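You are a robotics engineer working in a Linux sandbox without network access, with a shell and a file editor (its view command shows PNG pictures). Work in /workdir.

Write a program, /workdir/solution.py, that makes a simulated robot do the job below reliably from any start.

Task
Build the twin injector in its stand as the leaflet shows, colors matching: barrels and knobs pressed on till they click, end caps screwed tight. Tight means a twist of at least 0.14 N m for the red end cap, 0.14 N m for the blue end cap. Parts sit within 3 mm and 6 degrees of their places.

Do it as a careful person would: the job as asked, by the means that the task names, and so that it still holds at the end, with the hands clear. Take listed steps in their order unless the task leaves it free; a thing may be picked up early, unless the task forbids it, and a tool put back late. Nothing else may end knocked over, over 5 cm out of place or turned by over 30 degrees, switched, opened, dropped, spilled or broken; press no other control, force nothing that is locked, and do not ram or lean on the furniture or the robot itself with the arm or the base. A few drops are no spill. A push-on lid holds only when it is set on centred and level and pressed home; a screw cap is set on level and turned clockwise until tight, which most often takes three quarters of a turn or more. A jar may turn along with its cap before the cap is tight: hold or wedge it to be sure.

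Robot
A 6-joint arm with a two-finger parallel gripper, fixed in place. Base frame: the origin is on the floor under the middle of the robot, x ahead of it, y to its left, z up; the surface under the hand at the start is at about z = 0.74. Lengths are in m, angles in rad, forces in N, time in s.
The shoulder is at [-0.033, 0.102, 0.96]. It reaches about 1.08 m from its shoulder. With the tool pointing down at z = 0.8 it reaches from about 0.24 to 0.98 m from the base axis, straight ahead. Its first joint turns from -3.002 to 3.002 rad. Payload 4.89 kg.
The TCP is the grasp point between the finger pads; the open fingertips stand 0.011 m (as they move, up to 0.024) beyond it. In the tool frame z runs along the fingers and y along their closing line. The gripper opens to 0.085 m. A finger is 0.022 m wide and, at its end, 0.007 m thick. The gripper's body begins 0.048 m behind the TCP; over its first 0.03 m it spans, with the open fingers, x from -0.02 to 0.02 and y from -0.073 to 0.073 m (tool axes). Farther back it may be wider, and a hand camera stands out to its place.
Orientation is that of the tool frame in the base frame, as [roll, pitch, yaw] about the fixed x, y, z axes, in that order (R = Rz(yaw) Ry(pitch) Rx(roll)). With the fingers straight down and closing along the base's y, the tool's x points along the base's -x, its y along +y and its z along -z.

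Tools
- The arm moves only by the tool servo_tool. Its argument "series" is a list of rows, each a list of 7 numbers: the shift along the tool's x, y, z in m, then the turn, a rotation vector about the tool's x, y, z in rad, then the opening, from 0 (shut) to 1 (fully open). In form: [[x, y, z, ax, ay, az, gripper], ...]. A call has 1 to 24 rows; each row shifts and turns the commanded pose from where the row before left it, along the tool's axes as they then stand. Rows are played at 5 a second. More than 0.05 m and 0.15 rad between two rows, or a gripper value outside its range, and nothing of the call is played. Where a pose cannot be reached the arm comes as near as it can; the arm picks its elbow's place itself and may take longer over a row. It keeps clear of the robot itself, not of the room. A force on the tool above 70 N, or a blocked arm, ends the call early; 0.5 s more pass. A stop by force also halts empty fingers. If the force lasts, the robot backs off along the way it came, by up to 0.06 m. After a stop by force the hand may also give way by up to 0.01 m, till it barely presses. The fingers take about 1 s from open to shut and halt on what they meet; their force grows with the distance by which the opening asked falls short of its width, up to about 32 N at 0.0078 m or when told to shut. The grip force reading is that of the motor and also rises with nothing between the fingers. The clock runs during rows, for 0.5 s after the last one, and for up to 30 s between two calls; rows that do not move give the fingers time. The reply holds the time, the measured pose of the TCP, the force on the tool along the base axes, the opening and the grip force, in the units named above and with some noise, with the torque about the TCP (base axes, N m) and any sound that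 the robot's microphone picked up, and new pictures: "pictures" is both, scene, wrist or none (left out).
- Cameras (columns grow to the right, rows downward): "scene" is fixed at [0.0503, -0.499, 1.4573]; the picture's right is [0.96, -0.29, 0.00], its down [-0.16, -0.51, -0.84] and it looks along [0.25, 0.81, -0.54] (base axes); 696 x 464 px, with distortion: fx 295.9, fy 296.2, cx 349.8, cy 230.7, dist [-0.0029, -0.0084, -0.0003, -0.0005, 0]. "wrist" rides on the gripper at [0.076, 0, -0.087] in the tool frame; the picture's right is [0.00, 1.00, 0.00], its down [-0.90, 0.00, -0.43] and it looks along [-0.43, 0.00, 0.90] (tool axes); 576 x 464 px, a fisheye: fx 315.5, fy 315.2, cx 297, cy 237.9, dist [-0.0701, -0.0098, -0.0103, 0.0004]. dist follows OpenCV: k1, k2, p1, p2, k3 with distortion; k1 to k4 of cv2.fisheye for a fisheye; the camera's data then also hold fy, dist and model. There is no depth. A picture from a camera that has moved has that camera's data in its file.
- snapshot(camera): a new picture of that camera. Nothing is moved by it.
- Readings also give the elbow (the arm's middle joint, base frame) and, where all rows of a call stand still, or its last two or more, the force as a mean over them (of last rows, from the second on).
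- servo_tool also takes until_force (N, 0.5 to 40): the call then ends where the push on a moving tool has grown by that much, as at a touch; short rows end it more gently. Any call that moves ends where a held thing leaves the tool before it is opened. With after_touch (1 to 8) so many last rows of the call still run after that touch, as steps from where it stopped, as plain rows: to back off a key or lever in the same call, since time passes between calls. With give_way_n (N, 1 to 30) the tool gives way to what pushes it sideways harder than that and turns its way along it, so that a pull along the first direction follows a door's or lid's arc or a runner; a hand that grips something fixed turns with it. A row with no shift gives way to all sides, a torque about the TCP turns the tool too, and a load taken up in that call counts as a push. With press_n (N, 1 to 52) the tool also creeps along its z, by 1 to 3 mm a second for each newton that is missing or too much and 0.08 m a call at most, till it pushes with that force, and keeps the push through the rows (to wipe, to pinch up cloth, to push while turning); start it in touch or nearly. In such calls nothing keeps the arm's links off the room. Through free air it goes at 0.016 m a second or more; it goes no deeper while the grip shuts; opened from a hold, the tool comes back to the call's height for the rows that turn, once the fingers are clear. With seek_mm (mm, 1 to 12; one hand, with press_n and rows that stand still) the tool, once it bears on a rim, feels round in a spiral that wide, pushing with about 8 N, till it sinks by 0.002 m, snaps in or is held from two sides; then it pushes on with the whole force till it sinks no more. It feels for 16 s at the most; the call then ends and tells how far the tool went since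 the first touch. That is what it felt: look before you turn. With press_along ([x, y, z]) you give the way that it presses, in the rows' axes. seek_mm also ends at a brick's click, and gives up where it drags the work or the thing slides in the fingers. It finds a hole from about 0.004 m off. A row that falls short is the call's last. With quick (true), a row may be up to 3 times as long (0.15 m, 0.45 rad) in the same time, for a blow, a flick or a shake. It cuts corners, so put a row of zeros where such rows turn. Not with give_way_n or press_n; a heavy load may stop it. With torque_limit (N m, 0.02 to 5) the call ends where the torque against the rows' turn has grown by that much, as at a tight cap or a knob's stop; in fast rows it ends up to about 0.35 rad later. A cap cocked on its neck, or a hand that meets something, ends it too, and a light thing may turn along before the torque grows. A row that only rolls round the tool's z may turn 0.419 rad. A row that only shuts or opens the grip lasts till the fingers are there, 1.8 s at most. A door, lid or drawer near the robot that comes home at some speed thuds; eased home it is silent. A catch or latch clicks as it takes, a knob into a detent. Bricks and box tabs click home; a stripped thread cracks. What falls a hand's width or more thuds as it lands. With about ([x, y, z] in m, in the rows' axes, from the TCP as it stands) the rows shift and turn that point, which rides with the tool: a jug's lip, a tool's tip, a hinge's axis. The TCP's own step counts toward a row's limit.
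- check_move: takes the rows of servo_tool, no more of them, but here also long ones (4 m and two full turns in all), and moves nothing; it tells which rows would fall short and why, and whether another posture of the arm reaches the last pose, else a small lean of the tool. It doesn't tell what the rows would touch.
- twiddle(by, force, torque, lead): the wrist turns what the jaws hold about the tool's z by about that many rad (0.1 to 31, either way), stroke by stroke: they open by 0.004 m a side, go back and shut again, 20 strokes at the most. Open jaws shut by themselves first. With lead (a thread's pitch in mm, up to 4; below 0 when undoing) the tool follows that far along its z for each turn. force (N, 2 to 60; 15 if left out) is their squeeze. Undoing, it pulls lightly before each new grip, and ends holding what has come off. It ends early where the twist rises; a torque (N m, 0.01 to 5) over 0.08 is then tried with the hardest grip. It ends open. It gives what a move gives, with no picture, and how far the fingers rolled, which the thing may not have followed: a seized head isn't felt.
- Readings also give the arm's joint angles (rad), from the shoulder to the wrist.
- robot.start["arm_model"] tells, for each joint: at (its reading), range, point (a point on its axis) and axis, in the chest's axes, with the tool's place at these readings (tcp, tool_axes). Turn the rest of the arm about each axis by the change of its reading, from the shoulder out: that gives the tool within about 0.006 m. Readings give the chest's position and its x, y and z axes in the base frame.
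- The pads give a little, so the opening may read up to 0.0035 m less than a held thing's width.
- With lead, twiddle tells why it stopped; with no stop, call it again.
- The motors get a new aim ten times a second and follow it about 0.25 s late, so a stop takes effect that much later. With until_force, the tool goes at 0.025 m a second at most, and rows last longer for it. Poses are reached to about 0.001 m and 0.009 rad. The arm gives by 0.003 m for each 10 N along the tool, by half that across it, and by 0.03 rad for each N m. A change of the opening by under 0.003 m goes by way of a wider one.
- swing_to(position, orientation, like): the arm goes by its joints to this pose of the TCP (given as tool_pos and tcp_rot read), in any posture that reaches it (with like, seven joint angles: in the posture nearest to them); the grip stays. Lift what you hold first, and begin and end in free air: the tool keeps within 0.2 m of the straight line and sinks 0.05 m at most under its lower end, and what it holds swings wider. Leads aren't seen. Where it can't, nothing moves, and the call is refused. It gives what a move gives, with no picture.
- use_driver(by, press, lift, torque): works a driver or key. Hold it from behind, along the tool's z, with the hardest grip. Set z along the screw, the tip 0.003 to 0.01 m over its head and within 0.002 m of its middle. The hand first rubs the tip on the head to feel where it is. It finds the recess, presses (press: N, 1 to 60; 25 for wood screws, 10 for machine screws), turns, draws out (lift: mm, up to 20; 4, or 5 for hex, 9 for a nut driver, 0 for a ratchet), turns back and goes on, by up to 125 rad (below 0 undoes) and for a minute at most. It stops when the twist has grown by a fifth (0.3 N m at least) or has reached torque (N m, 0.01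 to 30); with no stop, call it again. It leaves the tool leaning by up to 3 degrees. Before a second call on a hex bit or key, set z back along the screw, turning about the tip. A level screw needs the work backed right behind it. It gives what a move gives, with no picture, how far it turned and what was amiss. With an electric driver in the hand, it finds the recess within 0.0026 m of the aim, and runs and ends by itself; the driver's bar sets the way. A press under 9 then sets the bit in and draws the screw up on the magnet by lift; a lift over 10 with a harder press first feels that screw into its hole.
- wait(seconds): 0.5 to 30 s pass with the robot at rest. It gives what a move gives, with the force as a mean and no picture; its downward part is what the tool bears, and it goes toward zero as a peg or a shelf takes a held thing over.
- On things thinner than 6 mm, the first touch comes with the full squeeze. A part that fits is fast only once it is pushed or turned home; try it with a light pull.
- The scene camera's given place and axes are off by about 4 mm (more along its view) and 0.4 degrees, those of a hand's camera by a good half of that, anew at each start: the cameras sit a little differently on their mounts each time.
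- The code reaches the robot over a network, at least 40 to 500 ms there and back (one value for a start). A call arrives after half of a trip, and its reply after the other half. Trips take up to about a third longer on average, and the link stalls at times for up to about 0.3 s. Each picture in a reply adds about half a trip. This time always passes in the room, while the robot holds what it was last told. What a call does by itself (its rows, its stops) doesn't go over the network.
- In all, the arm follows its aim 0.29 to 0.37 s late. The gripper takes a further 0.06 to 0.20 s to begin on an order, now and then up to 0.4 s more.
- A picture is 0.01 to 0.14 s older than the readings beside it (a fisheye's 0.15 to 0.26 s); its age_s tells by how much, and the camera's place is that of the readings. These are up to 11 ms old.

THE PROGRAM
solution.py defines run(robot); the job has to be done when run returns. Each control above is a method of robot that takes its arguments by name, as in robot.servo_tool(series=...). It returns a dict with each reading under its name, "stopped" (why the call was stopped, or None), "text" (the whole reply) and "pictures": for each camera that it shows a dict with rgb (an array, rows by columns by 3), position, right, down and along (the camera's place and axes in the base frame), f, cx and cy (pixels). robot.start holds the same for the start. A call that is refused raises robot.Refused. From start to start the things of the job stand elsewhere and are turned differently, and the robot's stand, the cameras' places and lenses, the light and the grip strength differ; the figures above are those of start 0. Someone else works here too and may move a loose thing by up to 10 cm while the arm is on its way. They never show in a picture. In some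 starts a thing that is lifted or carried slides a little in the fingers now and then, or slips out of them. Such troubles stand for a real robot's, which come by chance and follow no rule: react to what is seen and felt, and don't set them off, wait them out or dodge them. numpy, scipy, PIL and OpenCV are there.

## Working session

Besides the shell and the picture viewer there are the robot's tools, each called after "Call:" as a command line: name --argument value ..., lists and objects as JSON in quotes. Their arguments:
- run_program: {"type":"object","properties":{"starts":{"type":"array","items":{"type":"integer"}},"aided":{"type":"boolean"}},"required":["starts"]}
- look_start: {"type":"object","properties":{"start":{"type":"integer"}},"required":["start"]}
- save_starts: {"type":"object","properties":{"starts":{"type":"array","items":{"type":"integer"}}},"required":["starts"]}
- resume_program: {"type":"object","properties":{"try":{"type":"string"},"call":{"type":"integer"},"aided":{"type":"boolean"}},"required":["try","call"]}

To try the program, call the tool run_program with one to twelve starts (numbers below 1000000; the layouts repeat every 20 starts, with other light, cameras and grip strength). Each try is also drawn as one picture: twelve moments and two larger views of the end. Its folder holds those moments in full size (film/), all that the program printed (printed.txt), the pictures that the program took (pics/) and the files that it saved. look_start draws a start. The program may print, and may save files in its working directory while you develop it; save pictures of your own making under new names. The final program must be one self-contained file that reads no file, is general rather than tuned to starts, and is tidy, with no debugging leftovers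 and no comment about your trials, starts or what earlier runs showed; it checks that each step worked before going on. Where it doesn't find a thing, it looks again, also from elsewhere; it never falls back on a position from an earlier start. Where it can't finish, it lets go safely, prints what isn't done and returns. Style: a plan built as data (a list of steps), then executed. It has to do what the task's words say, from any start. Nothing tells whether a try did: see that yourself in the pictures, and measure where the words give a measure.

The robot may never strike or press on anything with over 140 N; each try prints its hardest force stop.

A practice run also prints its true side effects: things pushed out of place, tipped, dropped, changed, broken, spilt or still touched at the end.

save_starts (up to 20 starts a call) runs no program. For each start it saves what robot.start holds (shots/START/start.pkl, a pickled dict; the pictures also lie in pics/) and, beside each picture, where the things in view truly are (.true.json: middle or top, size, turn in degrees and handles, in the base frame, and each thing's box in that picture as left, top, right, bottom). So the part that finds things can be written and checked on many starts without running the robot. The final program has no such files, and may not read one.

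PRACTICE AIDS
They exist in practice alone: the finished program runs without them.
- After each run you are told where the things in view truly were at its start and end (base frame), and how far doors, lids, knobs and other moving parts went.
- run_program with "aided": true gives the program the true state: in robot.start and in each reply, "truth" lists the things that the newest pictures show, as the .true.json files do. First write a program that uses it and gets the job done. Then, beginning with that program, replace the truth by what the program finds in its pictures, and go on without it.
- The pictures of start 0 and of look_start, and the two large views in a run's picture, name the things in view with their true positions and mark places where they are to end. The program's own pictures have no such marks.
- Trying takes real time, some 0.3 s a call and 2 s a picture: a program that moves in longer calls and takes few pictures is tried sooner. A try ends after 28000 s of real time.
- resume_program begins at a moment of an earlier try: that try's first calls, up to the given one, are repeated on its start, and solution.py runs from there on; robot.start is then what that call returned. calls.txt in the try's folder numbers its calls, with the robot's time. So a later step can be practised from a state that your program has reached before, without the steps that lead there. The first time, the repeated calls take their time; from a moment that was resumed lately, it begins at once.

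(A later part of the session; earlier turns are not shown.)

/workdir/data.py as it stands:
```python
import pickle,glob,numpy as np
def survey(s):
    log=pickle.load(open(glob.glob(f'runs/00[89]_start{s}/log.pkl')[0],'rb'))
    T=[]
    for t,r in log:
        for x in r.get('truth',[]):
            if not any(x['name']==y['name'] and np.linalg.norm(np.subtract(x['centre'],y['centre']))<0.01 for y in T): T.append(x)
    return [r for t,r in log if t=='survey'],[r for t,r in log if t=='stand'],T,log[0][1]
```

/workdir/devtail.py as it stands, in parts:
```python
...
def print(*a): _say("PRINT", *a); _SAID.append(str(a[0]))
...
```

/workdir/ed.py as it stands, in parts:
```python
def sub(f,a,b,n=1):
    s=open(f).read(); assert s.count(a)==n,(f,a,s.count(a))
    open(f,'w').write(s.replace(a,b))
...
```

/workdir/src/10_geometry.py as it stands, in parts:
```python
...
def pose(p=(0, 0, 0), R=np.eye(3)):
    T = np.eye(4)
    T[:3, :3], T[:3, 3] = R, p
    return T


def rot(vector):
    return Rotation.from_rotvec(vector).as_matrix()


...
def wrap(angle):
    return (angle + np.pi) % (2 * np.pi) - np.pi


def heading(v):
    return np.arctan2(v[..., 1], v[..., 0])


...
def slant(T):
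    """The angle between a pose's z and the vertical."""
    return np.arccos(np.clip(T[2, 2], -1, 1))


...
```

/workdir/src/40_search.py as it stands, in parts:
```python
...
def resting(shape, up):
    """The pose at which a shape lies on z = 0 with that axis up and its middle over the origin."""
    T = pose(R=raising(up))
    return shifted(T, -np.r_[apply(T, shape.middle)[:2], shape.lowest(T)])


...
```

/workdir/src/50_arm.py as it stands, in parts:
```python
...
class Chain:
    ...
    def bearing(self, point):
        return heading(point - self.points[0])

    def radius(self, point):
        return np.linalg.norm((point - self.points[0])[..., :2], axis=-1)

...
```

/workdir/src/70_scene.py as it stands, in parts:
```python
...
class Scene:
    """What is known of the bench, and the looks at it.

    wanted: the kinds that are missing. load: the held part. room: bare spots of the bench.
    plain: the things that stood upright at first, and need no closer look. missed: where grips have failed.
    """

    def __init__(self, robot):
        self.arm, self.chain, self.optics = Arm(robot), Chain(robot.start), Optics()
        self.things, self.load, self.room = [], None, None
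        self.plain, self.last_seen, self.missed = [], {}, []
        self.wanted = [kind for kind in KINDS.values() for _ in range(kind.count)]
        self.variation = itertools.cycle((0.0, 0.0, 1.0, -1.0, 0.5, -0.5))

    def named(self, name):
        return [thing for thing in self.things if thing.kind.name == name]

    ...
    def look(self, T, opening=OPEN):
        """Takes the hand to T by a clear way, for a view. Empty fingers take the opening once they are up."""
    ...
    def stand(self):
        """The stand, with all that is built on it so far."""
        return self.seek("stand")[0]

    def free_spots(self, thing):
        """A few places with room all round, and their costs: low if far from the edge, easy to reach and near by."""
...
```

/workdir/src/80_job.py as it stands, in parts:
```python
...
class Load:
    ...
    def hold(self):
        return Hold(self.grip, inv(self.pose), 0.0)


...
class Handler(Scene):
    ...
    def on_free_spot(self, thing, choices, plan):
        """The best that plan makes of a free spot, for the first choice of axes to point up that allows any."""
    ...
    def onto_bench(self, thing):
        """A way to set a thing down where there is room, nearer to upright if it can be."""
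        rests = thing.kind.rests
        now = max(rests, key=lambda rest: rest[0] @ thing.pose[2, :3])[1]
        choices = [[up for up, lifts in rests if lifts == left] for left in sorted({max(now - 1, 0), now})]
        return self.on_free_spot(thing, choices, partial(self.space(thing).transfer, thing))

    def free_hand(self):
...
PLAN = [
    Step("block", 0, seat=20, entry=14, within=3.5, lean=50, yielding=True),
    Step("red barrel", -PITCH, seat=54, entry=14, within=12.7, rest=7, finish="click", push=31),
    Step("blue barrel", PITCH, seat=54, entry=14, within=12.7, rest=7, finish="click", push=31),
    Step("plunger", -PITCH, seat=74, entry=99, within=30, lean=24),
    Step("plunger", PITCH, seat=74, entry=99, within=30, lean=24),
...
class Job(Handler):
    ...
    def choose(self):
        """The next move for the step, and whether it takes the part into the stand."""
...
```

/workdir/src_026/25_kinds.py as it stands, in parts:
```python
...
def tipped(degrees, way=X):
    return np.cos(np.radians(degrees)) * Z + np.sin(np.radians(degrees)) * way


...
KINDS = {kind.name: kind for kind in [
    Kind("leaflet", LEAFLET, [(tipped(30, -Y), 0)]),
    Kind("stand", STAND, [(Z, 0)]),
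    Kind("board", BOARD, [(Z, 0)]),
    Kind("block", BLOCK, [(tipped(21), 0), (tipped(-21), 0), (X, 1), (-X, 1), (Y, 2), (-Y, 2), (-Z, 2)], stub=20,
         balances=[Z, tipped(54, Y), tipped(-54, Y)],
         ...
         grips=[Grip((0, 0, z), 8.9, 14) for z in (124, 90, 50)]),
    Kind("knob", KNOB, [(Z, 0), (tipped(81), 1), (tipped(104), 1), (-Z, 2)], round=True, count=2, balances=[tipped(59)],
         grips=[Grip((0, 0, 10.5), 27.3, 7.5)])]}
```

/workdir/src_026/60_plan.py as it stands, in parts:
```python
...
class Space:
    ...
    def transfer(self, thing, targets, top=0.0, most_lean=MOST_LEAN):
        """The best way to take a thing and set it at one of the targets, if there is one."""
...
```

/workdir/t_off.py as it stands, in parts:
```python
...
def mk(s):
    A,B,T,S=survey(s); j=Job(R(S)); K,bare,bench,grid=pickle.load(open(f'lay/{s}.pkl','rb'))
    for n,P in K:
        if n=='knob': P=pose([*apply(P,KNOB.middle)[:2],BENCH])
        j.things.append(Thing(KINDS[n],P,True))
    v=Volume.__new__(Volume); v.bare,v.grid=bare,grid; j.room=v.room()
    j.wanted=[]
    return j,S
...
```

```bash
cd /workdir && cat t_spot.py t_rest.py mk.py devtail.py; cat src/50_arm.py
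```

```text
# a lying part where it stood at first: does the planner get it in, and through which spots
from t_off import *
for s in map(int,sys.argv[1:]):
  res=[]; t0=time.time()
  for k,up in ((1,X),(3,tipped(94.7)),(5,-Z),(8,-Z),(0,-Z)):
    step=PLAN[k]; kind=KINDS[step.part]
    j,S=mk(s); j.step=step; th=j.named(step.part)[0]; j.things=[t for t in j.things if t is th or t.kind is not kind]
    j.things=[t for t in j.things if t is th or t.kind.name not in [p.part for p in PLAN[:k]]]
    th.pose=pose(j.free_spots(th)[1][0],rot((s+k)*Z))@resting(kind.shape,up); out=[]
    for it in range(5):
        try: tr,final=j.choose()
        except Trouble as e: out.append('FAIL'); break
        if final: out.append('ok'); break
        th.pose=tr.target.part; p,inl=j.room; i=np.linalg.norm(p[:,:2]-th.middle[:2],axis=1).argmin()
        out.append(f"r{j.chain.radius(th.middle)*100:.0f}e{inl[i]*100:.0f}c{tr.target.cost:.1f}")
    res.append(step.part[-3:]+' '+' '.join(out))
  print(s,f'{time.time()-t0:.0f}s',' | '.join(res),flush=True)
# every rest of every kind at a free spot: how the planner gets it in
from t_off import *
s=int(sys.argv[1]); names=sys.argv[2:]
for step in PLAN:
    if step.part not in names or (step.x>0 and KINDS[step.part].count>1): 
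        continue
    kind=KINDS[step.part]
    for ri,(up,lifts) in enumerate((u,0) for u in [*kind.stable,*kind.leans]):
      res=[]
      for yaw in (0.3,1.9,3.4):
        j,S=mk(s); j.step=step; th=j.named(step.part)[0]; j.things=[t for t in j.things if t is th or t.kind is not kind]
        th.pose=pose(j.free_spots(th)[0][0],rot(yaw*Z))@resting(kind.shape,up); out=[]; t0=time.time()
        for it in range(4):
            try: tr,final=j.choose()
            except Trouble as e: out.append('FAIL'); break
            src,dst=tr.source.part@tr.hold.tool,tr.target.part@tr.hold.tool
            out.append(f"{tr.hold.grip.point[0] or tr.hold.grip.point[2]}{'yz'[tr.hold.grip.across-1]} l{180-np.degrees(slant(src)):.0f}/{180-np.degrees(slant(dst)):.0f}"+('' if final else '>'))
            if final: break
            th.pose=tr.target.part
        res.append(' '.join(out)+f' {time.time()-t0:.0f}s')
      print(step.part,np.round(up,2),' | '.join(res),flush=True)
import glob,sys,re
src=''.join(open(f).read() for f in sorted(glob.glob('/workdir/src/[0-9]*.py')))
if len(sys.argv)>1 and sys.argv[1]=='final':
    src=''.join(l for l in src.splitlines(True) if 'note(' not in l)
else:
    if len(sys.argv)>1: src+='\n\n'+open(sys.argv[1]).read()
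    src+=open('/workdir/devtail.py').read()
compile(src,'solution.py','exec'); open('/workdir/solution.py','w').write(src); print(len(src.splitlines()),'lines')


# ---- development only
import pickle, time, traceback, json
np.set_printoptions(precision=1, suppress=True, linewidth=200)
_LOG, _OUT, _EXTRA = [], [], {"loads": []}
_MOST = globals().get('_MOST', 750)
def _say(*a):
    _OUT.append(f"[{len(_LOG)}] " + " ".join(str(x) for x in a))
def _p(T): return f"{T[:3,3]*1e3} t{np.degrees(slant(T)):.1f} y{np.degrees(heading(T[:3,0])):.1f}"
def _d(A, B):
    D = inv(B) @ A
    return f"d{(A[:3,3]-B[:3,3])*1e3} r{rotvec(A[:3,:3]@B[:3,:3].T)*1e3}"
def note(tag, *a):
    if isinstance(tag, Kind): return _say("  cand", tag.name, f"{a[0]:.2f} s{a[1].support:.2f} m{a[1].marks:.2f} n{a[1].count}", _p(a[1].pose))
    if tag == "optics": _EXTRA["optics"] = (a[0].mount, a[0].wood); return
    if tag == "load":
        _EXTRA["loads"].append((len(_LOG), a[0].kind.name, a[0].pose.copy(), a[0].grip.point, a[0].support))
        return _say(tag, a[0].kind.name, f"s{a[1].support:.2f}/{a[0].support:.2f} n{a[1].count}", _d(a[1].pose, a[2]))
    if tag in ("check", "target", "slid", "built"): return _say(tag, a[0], f"s{a[1].support:.2f} m{a[1].marks:.2f} n{a[1].count}", _d(a[1].pose, a[2]))
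    if tag == "stand": return _say(tag, f"s{a[0].support:.2f} n{a[0].count}", _d(a[0].pose, a[1]), _p(a[0].pose))
    if tag == "found": return _say(tag, a[0], _p(a[1]))
    if tag == "transfer":
        t = a[2]
        return _say("== transfer", a[0], "final" if a[1] else "BENCH", t.hold.grip.point, f"h{t.hold.cost:.1f} c{t.cost:.1f}", "from", _p(t.source.part @ t.hold.tool), "to", _p(t.target.part @ t.hold.tool), round(t.source.opening*1e3), round(t.target.opening*1e3))
    _say(tag, *[np.round(x, 2) if isinstance(x, (float, list)) else x for x in a])
_vinit, _discover = Volume.__init__, Job.discover
def _vinit2(s, views, centre, radius):
    s.where = (np.array(centre), radius); _vinit(s, views, centre, radius)
Volume.__init__ = _vinit2
def _discover2(s, volume, views, *a, **k):
    tools = [(i + 1, tool_pose(r)) for i, (_, r) in enumerate(_LOG) if r.get("pictures")]
    calls = [next(i for i, T in tools[::-1] if np.array_equal(T, v.tool)) for v in views]
    d = dict(call=len(_LOG), calls=calls, where=volume.where, things=[(t.kind.name, t.pose.copy()) for t in s.things], wanted=[k.name for k in s.wanted],
             built=len(s.named("stand")[0].shape.solids) if s.named("stand") else 0, step=PLAN.index(s.step), last=dict(s.last_seen))
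    before = list(s.things); _discover(s, volume, views, *a, **k)
    d["found"] = [(t.kind.name, t.pose.copy()) for t in s.things if t not in before]
    _EXTRA.setdefault("disc", []).append(d)
Job.discover = _discover2
def _slim(r):
    r = dict(r); r.pop("text", None)
    if r.get("pictures"):
        r["pictures"] = {k: {**p, "rgb": cv2.imencode(".png", p["rgb"])[1].tobytes()} for k, p in r["pictures"].items() if k == "wrist"}
    return r
class _Spy:
    def __init__(s, robot): s.robot, s.start, s.Refused = robot, robot.start, robot.Refused
    def servo_tool(s, **kw):
        if len(_LOG) > _MOST or _LOG and _LOG[-1][1]["time_s"] > 2.7 * _MOST: raise RuntimeError("call budget")
        r = _inject(s.robot, kw) if '_inject' in globals() else s.robot.servo_tool(**kw)
        _LOG.append((kw, _slim(r)))
        o = {k: v for k, v in kw.items() if k not in ("series", "pictures", "press_along")}
        if o or r["stopped"] or "heard" in r or any(k.startswith("out of") for k in r):
            _say("     call", len(kw["series"]), o, np.array(r["tool_pos"])*1e3, "F", np.array(r["force"]), "Mz", r["moment"][2], "w", r["width"], (r["stopped"] or "")[:60], r.get("heard", ""), [v for k, v in r.items() if k.startswith("out of")] or "")
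        return r
_run, _print = run, print
_SAID = []
def print(*a): _say("PRINT", *a); _SAID.append(str(a[0]))
def run(robot):
    t = time.process_time()
    try: _run(_Spy(robot))
    except Exception:
        _say(traceback.format_exc()); _print(traceback.format_exc()[-200:])
    finally:
        _print(len(_SAID) - 1, "troubles,", sum("DROP" in l for l in _OUT), "drops;", *[s[:50] for s in _SAID[-2:] if s[:4] in ("Givi", "The ")], "calls", len(_LOG), "cpu", round(time.process_time() - t), "grip", max([r["grip_force"] for _, r in _LOG] + [0]))
        pickle.dump((_slim(robot.start), _LOG), open("log.pkl", "wb")); pickle.dump(_EXTRA, open("extra.pkl", "wb")); open("notes.txt", "w").write("\n".join(_OUT))


# ---------------------------------------------------------------- the arm

OPEN = 0.085
GIVE = 0.3 * MM


class Trouble(Exception):
    """Something went otherwise than planned."""


class NoWay(Trouble):
    """The arm cannot get there."""


class Stuck(Exception):
    """The job cannot be finished."""


class Chain:
    """The arm's joints: which poses they reach, and where the links then are."""

    def __init__(self, start):
        model = start["arm_model"]
        chest = pose(start["chest position"], np.transpose(start["chest axes"]))
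        moving = [i for i, (lo, hi) in enumerate(model["range"]) if hi > lo]
        self.zero, self.range = np.array(model["at"])[moving], np.array(model["range"])[moving]
        self.points = apply(chest, model["point"])[moving]
        self.axes = unit(np.array(model["axis"])[moving]) @ chest[:3, :3].T
        self.tool = chest @ pose(model["tcp"], Rotation.from_matrix(np.transpose(model["tool_axes"])).as_matrix())
        self.range += [0.12, -0.12]
        self.range[1:3, 0] = -0.15, 0.22
        self.twists = np.array([pose(np.cross(p, a), np.cross(np.eye(3), a)) for p, a in zip(self.points, self.axes)])
        self.twists[:, 3, 3] = 0
        p, a = self.points, self.axes
        elbow, wrist = p[2] + a[1] * ((p[1] - p[2]) @ a[1]), p[4] + a[4] * ((self.tool[:3, 3] - p[4]) @ a[4])
        rods = [(1, p[1], elbow, 0.065), (1, elbow, p[2], 0.07), (2, p[2], p[3], 0.05),
                (3, p[3], p[4], 0.058), (4, p[4], wrist, 0.058)]
        self.balls = np.array([[link, radius, *centre, 1] for link, start, end, radius in rods
                               for centre in span(start, end, np.linalg.norm(end - start) / 0.025)])

    def bearing(self, point):
        return heading(point - self.points[0])

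    def radius(self, point):
        return np.linalg.norm((point - self.points[0])[..., :2], axis=-1)

    def frames(self, q):
        """How each link has moved since the start, for rows of joint angles."""
        angles = (q - self.zero)[..., None, None]
        frames = np.eye(4) + np.sin(angles) * self.twists + (1 - np.cos(angles)) * (self.twists @ self.twists)
        for link in range(1, 6):
            frames[..., link, :, :] = frames[..., link - 1, :, :] @ frames[..., link, :, :]
        return frames

    def forward(self, q):
        return self.frames(q)[:, -1] @ self.tool

    def links(self, q):
        """The centres and radii of balls that hold the arm's links."""
        return (self.frames(q)[self.balls[:, 0].astype(int), :3] @ self.balls[:, 2:, None])[..., 0], self.balls[:, 1]

    def solve(self, targets):
        """Joint angles for poses, in the posture that the arm starts in, and whether they reach them."""
        targets = np.array(targets)
        q = np.tile(self.zero, (len(targets), 1))
        swing = self.bearing(targets[:, :3, 3]) - self.bearing(self.tool[:3, 3])
        q[:, 0] += swing
        q[:, 5] += swing - heading(targets[:, :3, 1]) + heading(self.tool[:3, 1])
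        for _ in range(20):
            frames = self.frames(q)
            T = frames[:, -1] @ self.tool
            error = np.hstack([targets[:, :3, 3] - T[:, :3, 3], rotvec(targets[:, :3, :3] @ T[:, :3, :3].swapaxes(1, 2))])
            if np.abs(error).max() < 1e-5:
                break
            axes = (frames[..., :3, :3] @ self.axes[..., None])[..., 0]
            points = (frames[..., :3, :3] @ self.points[..., None])[..., 0] + frames[..., :3, 3]
            J = np.concatenate([np.cross(axes, T[:, None, :3, 3] - points), axes], 2)
            step = np.linalg.solve(J @ J.swapaxes(1, 2) + 1e-5 * np.eye(6), J @ error[..., None])[..., 0]
            q += step / np.maximum(1, np.abs(step).max(1, keepdims=True) / 0.4)
            q[:, 2] = np.maximum(q[:, 2], 0.15)
        q[:, 5] = wrap(q[:, 5])
        return q, (np.abs(error).max(1) < 3e-4) & ((q > self.range[:, 0]) & (q < self.range[:, 1])).all(1)


class Arm:
    """The robot's moves. aim: the pose that it is told to keep. pinched: the width that the fingers last shut on."""

    def __init__(self, robot):
        self.robot, self.reply = robot, robot.start
        self.aim, self.opening, self.pinched = self.pose, OPEN, OPEN
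        self.holding = self.snapped = False

    @property
    def pose(self):
        return tool_pose(self.reply)

    @property
    def force(self):
        return np.array(self.reply.get("mean force", self.reply["force"]))

    def play(self, rows, **options):
        """Plays rows; tells whether a touch or twist that was asked for ended them."""
        series = [[*map(float, row), float(self.opening / OPEN)] for row in rows]
        self.reply = self.robot.servo_tool(series=series, **options)
        heard, stopped = str(self.reply.get("heard")), self.reply["stopped"]
        self.snapped = "snap" in heard or self.snapped and "pop" not in heard
        if self.holding and self.reply["width"] < self.pinched - 4 * MM:
            self.holding, trouble = False, Trouble("the part has left the fingers")
        elif stopped and "asked" not in stopped:
            trouble = Trouble(stopped)
        elif any(key.startswith("out of reach") for key in self.reply):
            trouble = NoWay("a pose is out of the arm's reach")
        else:
            return bool(stopped)
        self.aim = self.pose
        raise trouble

    def follow(self, poses, still=0, pictures="none", **options):
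        steps = [inv(a) @ b for a, b in zip([self.aim] + poses, poses)]
        rows = [np.r_[step[:3, 3], rotvec(step[:3, :3])] for step in steps] + [np.zeros(6)] * still
        for first in range(0, len(rows), 24):
            if self.play(rows[first:first + 24], pictures=pictures if first + 24 >= len(rows) else "none", **options):
                return True
        self.aim = poses[-1] if poses else self.aim
        if still >= 2 and np.linalg.norm(self.force) < 5 and not options:
            shift, turn = self.pose[:3, 3] - self.aim[:3, 3], rotvec(self.pose[:3, :3] @ self.aim[:3, :3].T)
            self.aim = pose(self.aim[:3, 3] + shift - shift.clip(-0.7 * MM, 0.7 * MM),
                            rot(turn - turn.clip(-0.006, 0.006)) @ self.aim[:3, :3])
        return False

    def move(self, T, step=0.04, **options):
        return self.follow(between(self.aim, T, step), **options)

    def rise(self, by, **options):
        return self.move(shifted(self.aim, by * Z), **options)

    def creep(self, by, force):
        """Goes up or down gently; tells whether a touch ended it."""
        drop = self.aim[2, 3] - self.pose[2, 3]
        touched = self.rise(by, step=4 * MM, until_force=force)
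        if touched:
            self.aim = shifted(self.aim, (self.pose[2, 3] + drop - self.aim[2, 3]) * Z)
        return touched

    def centre(self, T, point=np.zeros(3)):
        """Goes to T, and nudges sideways till a point of the tool is where it should be."""
        self.move(T, still=2)
        for attempt in range(5):
            miss = (apply(T, point) - apply(self.pose, point)) * [1, 1, 0]
            if np.linalg.norm(miss) < (0.45 + 0.06 * attempt) * MM:
                break
            self.move(pose(self.aim[:3, 3] + 0.7 * miss, T[:3, :3]))

    def press(self, force, rows=8, roll=0.0, **options):
        """Pushes straight down, rolling about the tool's z by so much in each row."""
        along = [float(c) for c in -self.aim[2, :3]]
        self.aim = self.aim @ pose(R=rot(rows * roll * Z))
        stopped = self.play([[0, 0, 0, 0, 0, roll]] * rows, press_n=float(force), press_along=along, **options)
        depth = self.pose[2, 3] - GIVE * max(0.0, self.reply["force"][2])
        kept = self.pose if "give_way_n" in options else self.aim
        self.aim = self.pose if stopped else shifted(kept, (depth - kept[2, 3]) * Z)
        return stopped

    def ease(self):
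        """Backs off till the tool no longer pushes."""
        for _ in range(3):
            if self.force[2] > 1.5:
                self.rise(GIVE * self.force[2])

    def grip(self, opening, **options):
        self.opening, self.holding, self.snapped = min(opening, OPEN), False, False
        self.play([np.zeros(6)] * 2, **options)
        if opening == 0:
            self.pinched, self.holding = self.reply["width"], True
```

```bash
cd /workdir && export OMP_NUM_THREADS=1 OPENBLAS_NUM_THREADS=1 && cat t_off.py && cat > t_dbg.py <<'EOF'
from t_off import *
s=int(sys.argv[1]); k=0; up=-Z
step=PLAN[k]; kind=KINDS[step.part]
j,S=mk(s); j.step=step; th=j.named(step.part)[0]
print([(np.round(p,2),round(c,2),round(j.chain.radius(p),2)) for p,c in j.free_spots(th)])
print('stand',np.round(j.stand().pose[:3,3],2),j.chain.radius(j.stand().middle),np.degrees(heading(j.stand().pose[:3,0])-j.chain.bearing(j.stand().middle)))
th.pose=pose(j.free_spots(th)[1][0],rot((s+k)*Z))@resting(kind.shape,up)
for it in range(6):
    tr,final=j.choose()
    src,dst=tr.source.part@tr.hold.tool,tr.target.part@tr.hold.tool
    print(final,'up',np.round(th.pose[2,:3],2),'r',round(j.chain.radius(th.middle),2),'yawrel',round(np.degrees(wrap(heading(th.pose[:3,0] if abs(th.pose[2,0])<.9 else th.pose[:3,1])-j.chain.bearing(th.middle)))),tr.hold.grip,round(180-np.degrees(slant(src))),round(180-np.degrees(slant(dst))),round(tr.cost,1))
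    if final: break
    th.pose=tr.target.part
EOF
python3 t_dbg.py 12 & python3 t_dbg.py 19 > /tmp/o19; wait; cat /tmp/o19
```

```text
from dev import *
import dev
dev.note=lambda *a:None
class R:
    def __init__(s,st): s.start=st
def mk(s):
    A,B,T,S=survey(s); j=Job(R(S)); K,bare,bench,grid=pickle.load(open(f'lay/{s}.pkl','rb'))
    for n,P in K:
        if n=='knob': P=pose([*apply(P,KNOB.middle)[:2],BENCH])
        j.things.append(Thing(KINDS[n],P,True))
    v=Volume.__new__(Volume); v.bare,v.grid=bare,grid; j.room=v.room()
    j.wanted=[]
    return j,S
if __name__=='__main__':
  for s in map(int,sys.argv[1:]):
    j,S=mk(s); out=[]; t0=time.time(); cur=j.arm.aim
    for step in PLAN:
        j.step=step
        for it in range(4):
            t1=time.time()
            try: tr,final=j.choose()
            except Trouble as e: out.append(f'{step.part}:FAIL'); final=None; break
            src,dst=tr.source.part@tr.hold.tool,tr.target.part@tr.hold.tool
            sp=j.space(tr.thing); load=Load(tr.thing.kind,tr.hold.grip,inv(tr.hold.tool)); w=round(load.width,3); rt=''; tc=time.time()-t1
            try:
                j.space().route(cur,shifted(src,tr.source.rise*Z),tr.source.opening,None,OVER_ALL)
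                goal=shifted(dst,tr.target.rise*Z); t1=time.time()
                if final:
                    load.view=View({**S,'width':load.width},j.optics).past(load); keep=j.things; j.things=j.besides(tr.thing); j.load=load; j.arm.aim=src
                    st=sp.stance(load.shape,load.hold,j.seats(),j.seat()[2,3]+step.entry*MM,np.radians(step.lean+15))
                    over=shifted(st.part@tr.hold.tool,(step.entry*MM+HOP)*Z); goal=j.beside(over); j.things=keep; j.load=None
                    rt=f"b{np.linalg.norm((goal-over)[:3,3])*100:.0f} v{load.view.sees(apply(load.view.tool@inv(goal),j.stand().skin)).mean()*100:.0f}"
                legs=sp.route(shifted(src,tr.source.rise*Z),goal,w,load,0)
                rt+=f" n{sum(map(len,legs))} z{(load.shape.lowest(legs[0][-1]@load.pose)-BENCH)*100:.0f} {time.time()-t1:.1f}s"
            except Trouble: rt+='NOROUTE'
            cur=shifted(dst,tr.target.rise*Z)
            ls,ld=180-np.degrees(slant(src)),180-np.degrees(slant(dst))
            out.append(f"{step.part[:1]+step.part[-3:]}{'' if final else '>B'}[{f'l{ls:.0f}/{ld:.0f} ' if ls+ld>3 else ''}{rt}]")
            if final: break
            tr.thing.pose=tr.target.part
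        if final is None: break
        tr.thing.pose=j.seat(); j.fast=True; assert j.done()
    print(s,f'{time.time()-t0:.0f}s',' '.join(out),flush=True)
[(array([0.36, 0.56, 0.74]), np.float64(0.39), np.float64(0.63)), (array([0.44, 0.62, 0.74]), np.float64(0.81), np.float64(0.73)), (array([0.24, 0.56, 0.74]), np.float64(1.07), np.float64(0.59))]
stand [0.77 0.25 0.74] 0.7531811398548653 -8.188282330283599
False up [-0.  0. -1.] r 0.73 yawrel 89 Grip(point=(0, 0, 34), width=43.4, depth=16, across=1) 45 45 4.0
False up [1. 0. 0.] r 0.63 yawrel -112 Grip(point=(0, 0, 34), width=43.4, depth=16, across=1) 45 24 2.4
False up [0.36 0.   0.93] r 0.63 yawrel 158 Grip(point=(0, 0, 34), width=43.4, depth=16, across=1) 21 21 0.5
False up [0.36 0.   0.93] r 0.63 yawrel 158 Grip(point=(0, 0, 34), width=43.4, depth=16, across=1) 21 21 0.5
False up [0.36 0.   0.93] r 0.63 yawrel 158 Grip(point=(0, 0, 34), width=43.4, depth=16, across=1) 21 21 0.5
False up [0.36 0.   0.93] r 0.63 yawrel 158 Grip(point=(0, 0, 34), width=43.4, depth=16, across=1) 21 21 0.5
[(array([0.37, 0.54, 0.74]), np.float64(0.76), np.float64(0.63)), (array([0.45, 0.62, 0.74]), np.float64(0.77), np.float64(0.74)), (array([0.26, 0.53, 0.74]), np.float64(0.89), np.float64(0.56))]
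stand [0.71 0.1  0.74] 0.6616250404420854 11.497914638494528
False up [-0.  0. -1.] r 0.74 yawrel 131 Grip(point=(0, 0, 34), width=43.4, depth=16, across=1) 45 45 4.1
False up [1. 0. 0.] r 0.74 yawrel -108 Grip(point=(14, 0, 34), width=43.4, depth=16, across=1) 0 0 1.8
False up [1. 0. 0.] r 0.74 yawrel -108 Grip(point=(14, 0, 34), width=43.4, depth=16, across=1) 0 0 1.8
False up [1. 0. 0.] r 0.74 yawrel -108 Grip(point=(14, 0, 34), width=43.4, depth=16, across=1) 0 0 1.8
False up [1. 0. 0.] r 0.74 yawrel -108 Grip(point=(14, 0, 34), width=43.4, depth=16, across=1) 0 0 1.8
False up [1. 0. 0.] r 0.74 yawrel -108 Grip(point=(14, 0, 34), width=43.4, depth=16, across=1) 0 0 1.8
```

```bash
cd /workdir && export OMP_NUM_THREADS=1 OPENBLAS_NUM_THREADS=1 && cat ed.py && cat src/10_geometry.py | sed -n 1,250p
```

```text
def sub(f,a,b,n=1):
    s=open(f).read(); assert s.count(a)==n,(f,a,s.count(a))
    open(f,'w').write(s.replace(a,b))
G,SH,K,V,S,A,P,C,J=['src/'+n+'.py' for n in '10_geometry 20_shapes 25_kinds 30_vision 40_search 50_arm 60_plan 70_scene 80_job'.split()]
import copy
import itertools
from contextlib import suppress
from dataclasses import dataclass, field
from functools import lru_cache, partial, reduce

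import cv2
import numpy as np
from scipy import ndimage
from scipy.optimize import least_squares
from scipy.spatial import ConvexHull, cKDTree
from scipy.spatial.transform import Rotation

MM = 1e-3
BENCH = 0.74
X, Y, Z = np.eye(3)


# ---------------------------------------------------------------- poses (4 x 4 matrices)

def pose(p=(0, 0, 0), R=np.eye(3)):
    T = np.eye(4)
    T[:3, :3], T[:3, 3] = R, p
    return T


def rot(vector):
    return Rotation.from_rotvec(vector).as_matrix()


def rotvec(R):
    return Rotation.from_matrix(R).as_rotvec()


def inv(T):
    return pose(-T[:3, :3].T @ T[:3, 3], T[:3, :3].T)


def apply(T, points):
    return np.asarray(points, float) @ T[:3, :3].T + T[:3, 3]


def shifted(T, by):
    return pose(T[:3, 3] + by, T[:3, :3])


def turned(T, vector, about):
    """T after a turn by a rotation vector about a point."""
    R = rot(vector)
    return pose(about + R @ (T[:3, 3] - about), R @ T[:3, :3])


def between(a, b, step, turn=0.14):
    """Poses on the straight way from a to b, b the last of them."""
    shift, vector = b[:3, 3] - a[:3, 3], rotvec(a[:3, :3].T @ b[:3, :3])
    n = max(1, int(np.ceil(max(np.linalg.norm(shift) / step, np.linalg.norm(vector) / turn))))
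    return [pose(a[:3, 3] + shift * i / n, a[:3, :3] @ rot(vector * i / n)) for i in range(1, n + 1)]


def unit(v):
    return v / (np.linalg.norm(v, axis=-1, keepdims=True) + 1e-12)


def wrap(angle):
    return (angle + np.pi) % (2 * np.pi) - np.pi


def heading(v):
    return np.arctan2(v[..., 1], v[..., 0])


def toward(angle):
    return np.array([np.cos(angle), np.sin(angle), 0.0])


def slant(T):
    """The angle between a pose's z and the vertical."""
    return np.arccos(np.clip(T[2, 2], -1, 1))


def raising(up):
    """The shortest turn that brings a direction to the vertical."""
    axis = np.cross(up, Z)
    return rot(np.arccos(np.clip(unit(np.array(up))[2], -1, 1)) * (unit(axis) if np.linalg.norm(axis) > 1e-9 else Y))


def hand_axes(yaw, lean=0.0):
    """Fingers down, the camera looking toward yaw, the fingers leaning that way by lean."""
    return rot(yaw * Z) @ rot(-lean * Y) @ np.diag([-1.0, 1.0, -1.0])


# ---------------------------------------------------------------- solids

RED, BLUE, GOLD, DARK, STEEL, WOOD, PINE, HOLE, CHROME, ELSE = range(10)
FAR = 35 * MM


def span(a, b, n):
    return np.linspace(a, b, max(2, int(np.ceil(n)) + 1))


def outside(*excess):
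    """The distance from a solid (below zero within it), given how far points stand out along each of its axes."""
    return np.sqrt(sum(np.maximum(e, 0) ** 2 for e in excess)) + np.minimum(reduce(np.maximum, excess), 0)


class Box:
    """A box from corner lo to corner hi, in mm."""

    def __init__(self, color, lo, hi):
        self.color = color
        self.lo, self.hi = np.minimum(lo, hi) * MM, np.maximum(lo, hi) * MM

    def moved(self, by):
        return Box(self.color, (self.lo + by) / MM, (self.hi + by) / MM)

    def cast(self, eye, rays):
        """How far along each ray it is hit (inf: not at all)."""
        step = 1 / np.where(np.abs(rays) < 1e-9, 1e-9, rays)
        a, b = (self.lo - eye) * step, (self.hi - eye) * step
        near, far = np.minimum(a, b).max(-1), np.maximum(a, b).min(-1)
        return np.where((near <= far) & (near > 0), near, np.inf)

    def distance(self, points):
        return outside(*(np.maximum(lo - p, p - hi) for p, lo, hi in zip(points.T, self.lo, self.hi)))

    def edges(self, eye, step):
        """Points and tangents along what may show as its outline."""
        for axis in range(3):
            if self.hi[axis] - self.lo[axis] > 3 * step:
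                along = span(self.lo[axis] + step, self.hi[axis] - step, (self.hi - self.lo)[axis] / step - 2)
                others = [i for i in range(3) if i != axis]
                for corner in itertools.product(*zip(self.lo[others], self.hi[others])):
                    points = np.zeros((len(along), 3))
                    points[:, axis], points[:, others] = along, corner
                    yield points, np.tile(np.eye(3)[axis], (len(along), 1))

    def skin(self, step):
        """Points all over it."""
        axes = [span(a, b, (b - a) / step) for a, b in zip(self.lo, self.hi)]
        points = np.stack(np.meshgrid(*axes), -1).reshape(-1, 3)
        return points[self.distance(points) > -1e-6]


class Drum:
    """A cylinder or cone along z at (x, y), from height z0 and radius r0 to z1 and r1, in mm."""

    def __init__(self, color, z0, z1, r0, r1=None, x=0.0, y=0.0):
        self.color = color
        self.z, self.r = np.array([z0, z1]) * MM, np.array([r0, r0 if r1 is None else r1]) * MM
        self.centre = np.array([x, y, 0]) * MM

    def moved(self, by):
        return Drum(self.color, *(self.z + by[2]) / MM, *self.r / MM, *(self.centre + by)[:2] / MM)

    def cast(self, eye, rays):
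        o = np.broadcast_to(eye - self.centre, rays.shape)
        slope = (self.r[1] - self.r[0]) / (self.z[1] - self.z[0])
        r, dr = self.r[0] + slope * (o[:, 2] - self.z[0]), slope * rays[:, 2]
        a = (rays[:, :2] ** 2).sum(1) - dr ** 2
        b = (o[:, :2] * rays[:, :2]).sum(1) - r * dr
        c = (o[:, :2] ** 2).sum(1) - r ** 2
        best = np.full(len(rays), np.inf)
        with np.errstate(invalid="ignore", divide="ignore"):
            t = (-b - np.sqrt(b * b - a * c)) / a
            z = o[:, 2] + t * rays[:, 2]
            best = np.where((t > 0) & (z >= self.z[0]) & (z <= self.z[1]), t, best)
            for z, radius in zip(self.z, self.r):
                t = (z - o[:, 2]) / rays[:, 2]
                inside = ((o[:, :2] + t[:, None] * rays[:, :2]) ** 2).sum(1) <= radius ** 2
                best = np.where(inside & (t > 0) & (t < best), t, best)
        return best

    def distance(self, points):
        x, y, z = (points - self.centre).T
        return outside(np.hypot(x, y) - np.interp(z, self.z, self.r), np.maximum(self.z[0] - z, z - self.z[1]))

    def ring(self, z, radius, step):
        a = span(0, 2 * np.pi, max(8, 2 * np.pi * radius / step))[:-1]
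        out = np.stack([np.cos(a), np.sin(a), 0 * a], 1)
        return self.centre + z * Z + radius * out, np.cross(Z, out)

    def edges(self, eye, step):
        length = self.z[1] - self.z[0]
        yield self.ring(self.z[1], self.r[1], step)
        if length > MM:
            yield self.ring(self.z[0], self.r[0], step)
        o = eye - self.centre
        distance = np.hypot(o[0], o[1])
        if length > 3 * step and distance > 1.05 * self.r.max():
            share = span(0, 1, length / step)[1:-1, None]
            for side in (-1, 1):
                out = toward(heading(o) + side * np.arccos(self.r.mean() / distance))
                a, b = (self.centre + z * Z + r * out for z, r in zip(self.z, self.r))
                yield a + share * (b - a), np.tile(unit(b - a), (len(share), 1))

    def skin(self, step):
        shares = span(0, 1, (self.z[1] - self.z[0]) / step)
        rings = [self.ring(z, r, step)[0] for z, r in zip(np.interp(shares, [0, 1], self.z),
                                                          np.interp(shares, [0, 1], self.r))]
        return np.concatenate(rings + [self.ring(self.z[1], self.r[1] / 2, step)[0]])


class Shape:
    """A part's solids, with its origin in the middle of its underside. marked: whether its inner edges show well."""

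    def __init__(self, *solids, step=6 * MM, marked=True):
        self.solids, self.marked = solids, marked
        skins = [s.skin(step) for s in solids]
        self.skin = np.concatenate(skins)
        self.los, self.his = np.array([s.min(0) for s in skins]), np.array([s.max(0) for s in skins])
        self.bounds = Box(ELSE, self.los.min(0) / MM, self.his.max(0) / MM)
        self.middle = (self.bounds.lo + self.bounds.hi) / 2
        self.corners = self.skin[ConvexHull(self.skin).vertices]

    def distance(self, points):
        return np.min([s.distance(points) for s in self.solids], 0)

    def gap(self, T, points):
        """How near points come to the shape at pose T, FAR at the most."""
        local, least = apply(inv(T), points), FAR
        local = local[self.bounds.distance(local) < FAR]
        if not len(local):
            return FAR
        bounds = outside(*np.maximum(self.los - local.max(0), local.min(0) - self.his).T)
        for i in np.argsort(bounds):
            if bounds[i] < max(least, 0):
                least = min(least, self.solids[i].distance(local).min())
        return least

    def apart(self, a, b):
        """How far the shape's corners are at the most from pose a to pose b."""
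        return np.linalg.norm(apply(a, self.corners) - apply(b, self.corners), axis=1).max()

    def lowest(self, T):
        return apply(T, self.corners)[:, 2].min()

    def highest(self, T):
        return apply(T, self.corners)[:, 2].max()

    def cast(self, eye, rays):
        """The distance and the color that each ray meets (ELSE where it misses)."""
        distances = np.stack([s.cast(eye, rays) for s in self.solids])
        colors = np.array([s.color for s in self.solids])[distances.argmin(0)]
        nearest = distances.min(0)
        return nearest, np.where(np.isfinite(nearest), colors, ELSE)

    def edges(self, eye, step):
        points, tangents = zip(*(e for s in self.solids for e in s.edges(eye, step)))
        return np.concatenate(points), np.concatenate(tangents)
```

```bash
cd /workdir && export OMP_NUM_THREADS=1 OPENBLAS_NUM_THREADS=1 && python3 - <<'EOF'
from ed import *
sub(J,'''        """A way to set a thing down where there is room, nearer to upright if it can be."""
        rests = thing.kind.rests
        now = max(rests, key=lambda rest: rest[0] @ thing.pose[2, :3])[1]
        choices = [[up for up, lifts in rests if lifts == left] for left in sorted({max(now - 1, 0), now})]
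        return self.on_free_spot(thing, choices, partial(self.space(thing).transfer, thing))
''','''        """A way to set a thing down where there is room: nearer to upright if it can be, and facing a new way."""
        kind, space = thing.kind, self.space(thing)
        now = max(kind.rests, key=lambda rest: rest[0] @ thing.pose[2, :3])[1]
        choices = [[up for up, lifts in kind.rests if lifts == left] for left in sorted({max(now - 1, 0), now})]
        axes, awkward = [2] if kind.round else [0, 1, 2], self.awkward.setdefault(kind, [])
        awkward.append(thing.pose)

        def plan(targets):
            new = [T for T in targets if all((T * old)[:3, axes].sum(0).min() < 0.75 for old in awkward)]
            return space.transfer(thing, new or targets)

        return self.on_free_spot(thing, choices, plan)
''')
sub(C,'''    plain: the things that stood upright at first, and need no closer look. missed: where grips have failed.
''','''    plain: the things that stood upright at first, and need no closer look. missed: where grips have failed.
    awkward: for each kind, the poses from which it could not be taken straight to its place.
''')
sub(C,"self.plain, self.last_seen, self.missed = [], {}, []","self.plain, self.last_seen, self.missed, self.awkward = [], {}, [], {}")
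sub(K,"[(Z, 0), (tipped(81), 1), (tipped(104), 1), (-Z, 2)], round=True, count=2, balances=[tipped(59)],\n         grips=","[(Z, 0), (tipped(81), 1), (tipped(104), 2), (-Z, 3)], round=True, count=2,\n         balances=[tipped(59)], grips=")
EOF
cat dev.py; python3 t_dbg.py 12 & python3 t_dbg.py 19 > /tmp/o19; wait; cat /tmp/o19; python3 t_rest.py 3 knob
```

```text
import glob,pickle,numpy as np,time,sys
from PIL import Image,ImageDraw
from data import survey
np.set_printoptions(precision=2,suppress=True,linewidth=200)
for _f in sorted(glob.glob('/workdir/src/[0-9]*.py')): exec(compile(open(_f).read(),_f,'exec'),globals())
def overlay(view,items,centre=None,half=70,scale=3,label='',mask=False):
    if centre is None: centre=view.project(apply(items[0][1],items[0][0].middle))
    x0,y0=int(centre[0]-half),int(centre[1]-half)
    rgb=view.rgb.copy()
    if mask: rgb[(view.clear-cv2.erode(view.clear,np.ones((3,3),np.uint8)))>0]=(0,255,255)
    im=Image.fromarray(rgb).crop((x0,y0,x0+2*half,y0+2*half)).resize((int(2*half*scale),)*2,Image.BICUBIC);d=ImageDraw.Draw(im)
    for sh,T in items:
        t=Trace(sh,T,view,2,())
        for k,u in enumerate(t.uv):
            ok=(t.merit[k]*(np.abs(t.exact[k])<1)).max()>0.15
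            x,y=(u[0]-x0+.5)*scale-.5,(u[1]-y0+.5)*scale-.5
            d.rectangle([x-.5,y-.5,x+.5,y+.5],fill=(0,255,0) if ok else (255,0,255))
    d.text((2,2),label,fill=(255,255,255))
    return im
def stack(ims,out='v/a.png',W=1700):
    x=y=h=0;pos=[]
    for im in ims:
        if x+im.width>W: x=0;y+=h;h=0
        pos.append((x,y));x+=im.width+2;h=max(h,im.height+2)
    O=Image.new('RGB',(W,y+h))
    for im,p in zip(ims,pos): O.paste(im,p)
    O.save(out)
NAMES={'injector stand':STAND,'blending block':BLOCK,'plunger':PLUNGER,'gold yoke':YOKE,'red barrel':BARRELS['red'],'blue barrel':BARRELS['blue'],'red end cap':CAPS['red'],'blue end cap':CAPS['blue'],'push-on knob':KNOB}
def tpose(x):
    return pose([x['centre'][0],x['centre'][1],x['foot_top_z'][0]],rot(np.radians(x['yaw'])*Z))
def load(s):
    A,B,T,S=survey(s); o=Optics(); o.learn_color(A); c=pickle.load(open('cal.pkl','rb'))[s]; o.mount=c[:6]
    return [View(r,o) for r in A+B],T,c
[(array([0.36, 0.56, 0.74]), np.float64(0.39), np.float64(0.63)), (array([0.44, 0.62, 0.74]), np.float64(0.81), np.float64(0.73)), (array([0.24, 0.56, 0.74]), np.float64(1.07), np.float64(0.59))]
stand [0.77 0.25 0.74] 0.7531811398548653 -8.188282330283599
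False up [-0.  0. -1.] r 0.73 yawrel 89 Grip(point=(0, 0, 34), width=43.4, depth=16, across=1) 45 45 4.0
False up [1. 0. 0.] r 0.63 yawrel -112 Grip(point=(0, 0, 34), width=43.4, depth=16, across=1) 45 24 2.4
False up [0.36 0.   0.93] r 0.63 yawrel 158 Grip(point=(0, 0, 34), width=43.4, depth=16, across=1) 21 21 0.5
False up [-0.36  0.    0.93] r 0.63 yawrel 158 Grip(point=(0, 0, 34), width=43.4, depth=16, across=1) 21 21 0.5
True up [0.36 0.   0.93] r 0.63 yawrel -142 Grip(point=(0, 0, 34), width=43.4, depth=16, across=1) 21 0 0.4
[(array([0.37, 0.54, 0.74]), np.float64(0.76), np.float64(0.63)), (array([0.45, 0.62, 0.74]), np.float64(0.77), np.float64(0.74)), (array([0.26, 0.53, 0.74]), np.float64(0.89), np.float64(0.56))]
stand [0.71 0.1  0.74] 0.6616250404420854 11.497914638494528
False up [-0.  0. -1.] r 0.74 yawrel 131 Grip(point=(0, 0, 34), width=43.4, depth=16, across=1) 45 45 4.1
False up [1. 0. 0.] r 0.74 yawrel -108 Grip(point=(14, 0, 34), width=43.4, depth=16, across=1) 0 0 1.9
False up [1. 0. 0.] r 0.74 yawrel -48 Grip(point=(14, 0, 34), width=43.4, depth=16, across=1) 22 46 3.4
True up [0.36 0.   0.93] r 0.74 yawrel 162 Grip(point=(0, 0, 34), width=43.4, depth=16, across=1) 14 8 0.7
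knob [0. 0. 1.] 10.5y l0/0 0s | 10.5y l0/0 0s | 10.5y l0/0 0s
knob [0.99 0.   0.16] 10.5y l37/45> 10.5y l0/0 4s | 10.5y l37/45> 10.5y l0/0 3s | 10.5y l37/45> 10.5y l0/0 2s
knob [ 0.97  0.   -0.24] 10.5y l14/9> 10.5y l37/45> 10.5y l0/0 3s | 10.5y l14/9> 10.5y l36/45> 10.5y l0/0 3s | 10.5y l12/17> 10.5y l36/45> 10.5y l0/0 2s
knob [-0. -0. -1.] 10.5y l38/39> 10.5y l14/9> 10.5y l51/30 6s | 10.5y l37/39> 10.5y l14/9> 10.5y l51/30 7s | 10.5y l37/39> 10.5y l14/9> 10.5y l51/30 5s
knob [0.86 0.   0.52] 10.5y l29/30 1s | 10.5y l29/30 1s | 10.5y l29/30 0s
```

```bash
cd /workdir && export OMP_NUM_THREADS=1 OPENBLAS_NUM_THREADS=1 && python3 - <<'EOF'
from ed import *
sub(K,"(tipped(104), 2), (-Z, 3)]","(tipped(104), 2), (-Z, 2)]")
EOF
(python3 t_rest.py 3 knob; python3 t_spot.py 0 1 2 3 4 5 6 7 8 9) > /tmp/a.txt 2>&1 & python3 t_spot.py 10 11 12 13 14 15 16 17 18 19 > /tmp/b.txt 2>&1; wait; cat /tmp/a.txt /tmp/b.txt | cut -c1-260
```

```text
knob [0. 0. 1.] 10.5y l0/0 0s | 10.5y l0/0 0s | 10.5y l0/0 0s
knob [0.99 0.   0.16] 10.5y l37/45> 10.5y l0/0 3s | 10.5y l37/45> 10.5y l0/0 3s | 10.5y l37/45> 10.5y l0/0 2s
knob [ 0.97  0.   -0.24] 10.5y l14/9> 10.5y l37/45> 10.5y l0/0 4s | 10.5y l14/9> 10.5y l36/45> 10.5y l0/0 2s | 10.5y l12/17> 10.5y l36/45> 10.5y l0/0 2s
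knob [-0. -0. -1.] 10.5y l38/39> 10.5y l14/9> 10.5y l51/30 7s | 10.5y l37/39> 10.5y l14/9> 10.5y l51/30 7s | 10.5y l37/39> 10.5y l14/9> 10.5y l51/30 6s
knob [0.86 0.   0.52] 10.5y l29/30 1s | 10.5y l29/30 1s | 10.5y l29/30 0s
0 45s rel r73e26c1.2 ok | ger r73e26c1.9 ok | cap r73e26c1.2 r73e26c1.2 ok | nob r73e26c0.8 r73e26c0.1 ok | ock r72e24c1.2 r73e26c0.8 ok
1 46s rel r74e25c1.9 ok | ger r74e25c1.9 ok | cap r74e25c1.2 r74e25c1.2 ok | nob r64e32c0.7 r64e32c0.1 ok | ock r74e25c1.2 r74e25c1.3 ok
2 42s rel r75e25c0.7 ok | ger r75e25c1.2 ok | cap r62e25c1.2 r62e25c1.2 ok | nob r62e25c0.7 r75e25c0.1 ok | ock r75e25c1.2 r75e25c1.3 ok
3 56s rel r76e25c0.0 r76e25c1.9 ok | ger r76e25c1.2 ok | cap r76e25c1.2 r76e25c1.2 ok | nob r72e33c0.8 r72e33c0.1 ok | ock r76e25c1.2 r76e25c1.3 ok
4 38s rel r62e24c1.9 ok | ger r71e25c1.9 ok | cap r71e25c1.2 r71e25c1.2 ok | nob r71e25c0.7 r71e25c0.1 ok | ock r62e24c1.2 ok
5 49s rel r69e25c0.7 ok | ger r70e28c1.2 ok | cap r70e28c1.2 r69e25c1.2 ok | nob r71e23c0.7 r70e28c0.1 r70e28c0.7 ok | ock r69e25c1.2 r69e25c0.8 ok
6 42s rel r69e25c0.7 ok | ger r69e25c1.2 ok | cap r69e25c1.2 r69e25c1.2 ok | nob r63e31c0.7 r63e31c0.1 ok | ock r69e25c1.2 r69e25c0.5 ok
7 48s rel r69e18c1.2 ok | ger r69e18c1.2 ok | cap r69e18c1.2 r69e18c1.2 ok | nob r71e25c0.7 r71e25c0.1 ok | ock r77e28c1.9 ok
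8 46s rel r74e25c1.9 ok | ger r74e25c1.2 ok | cap r74e25c1.2 r74e25c1.2 ok | nob r74e25c0.8 r74e25c0.1 r74e25c0.7 ok | ock r74e25c1.2 r74e25c0.8 ok
9 37s rel r72e25c1.9 ok | ger r72e25c1.2 ok | cap r72e25c1.2 r72e25c1.2 ok | nob r72e25c0.7 r72e25c0.1 ok | ock r72e25c1.2 r72e25c0.8 ok
10 36s rel r77e25c1.9 ok | ger r77e25c1.2 ok | cap r77e25c1.2 r77e25c1.2 ok | nob r77e25c0.8 r77e25c0.1 r77e25c0.7 ok | ock r77e25c1.2 r77e25c1.3 ok
11 44s rel r70e25c0.7 ok | ger r70e25c1.2 ok | cap r70e25c1.2 r70e25c1.2 ok | nob r74e31c0.8 r74e31c0.1 r74e31c0.7 ok | ock r70e25c1.2 r70e25c0.8 ok
12 45s rel r63e22c0.7 ok | ger r63e22c1.2 ok | cap r63e22c1.2 r63e22c1.2 ok | nob r63e22c0.8 r63e22c0.1 ok | ock r63e22c1.2 r63e22c0.3 r63e22c0.2 r63e22c0.3 ok
13 39s rel r74e26c0.7 ok | ger r73e26c1.9 ok | cap r73e26c1.2 r73e26c1.2 ok | nob r73e26c0.8 r73e26c0.1 ok | ock r73e26c1.2 ok
14 45s rel r73e25c1.9 ok | ger r70e27c1.9 ok | cap r70e27c1.2 r70e27c1.2 ok | nob r68e25c0.8 r68e25c0.1 ok | ock r70e27c1.2 r70e27c1.3 ok
15 36s rel r65e25c1.2 ok | ger r71e25c1.2 ok | cap r71e25c1.2 r71e25c1.2 ok | nob r66e29c0.7 r71e25c0.1 r71e25c0.7 ok | ock r65e25c1.2 r65e25c0.3 ok
16 52s rel r71e33c1.2 ok | ger r71e33c1.2 ok | cap r71e33c1.2 r71e33c1.2 ok | nob r75e23c0.8 r76e24c0.1 r76e24c0.7 ok | ock r64e14c1.2 ok
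17 58s rel r63e32c1.9 ok | ger r70e25c1.2 ok | cap r70e25c1.2 r70e25c1.2 ok | nob r59e30c0.7 r59e30c0.1 ok | ock r70e25c1.2 r70e25c0.8 ok
18 52s rel r70e19c1.9 ok | ger r70e19c1.9 ok | cap r70e19c1.2 r70e19c1.2 ok | nob r70e19c0.7 r70e19c0.1 ok | ock r70e19c1.2 r70e19c0.5 ok
19 96s rel r63e25c0.7 ok | ger r63e25c1.2 ok | cap r63e25c1.2 r63e25c1.2 ok | nob r76e25c0.8 r76e25c0.1 r76e25c0.8 ok | ock r74e25c1.2 r74e25c0.1 r74e25c1.3 ok
```

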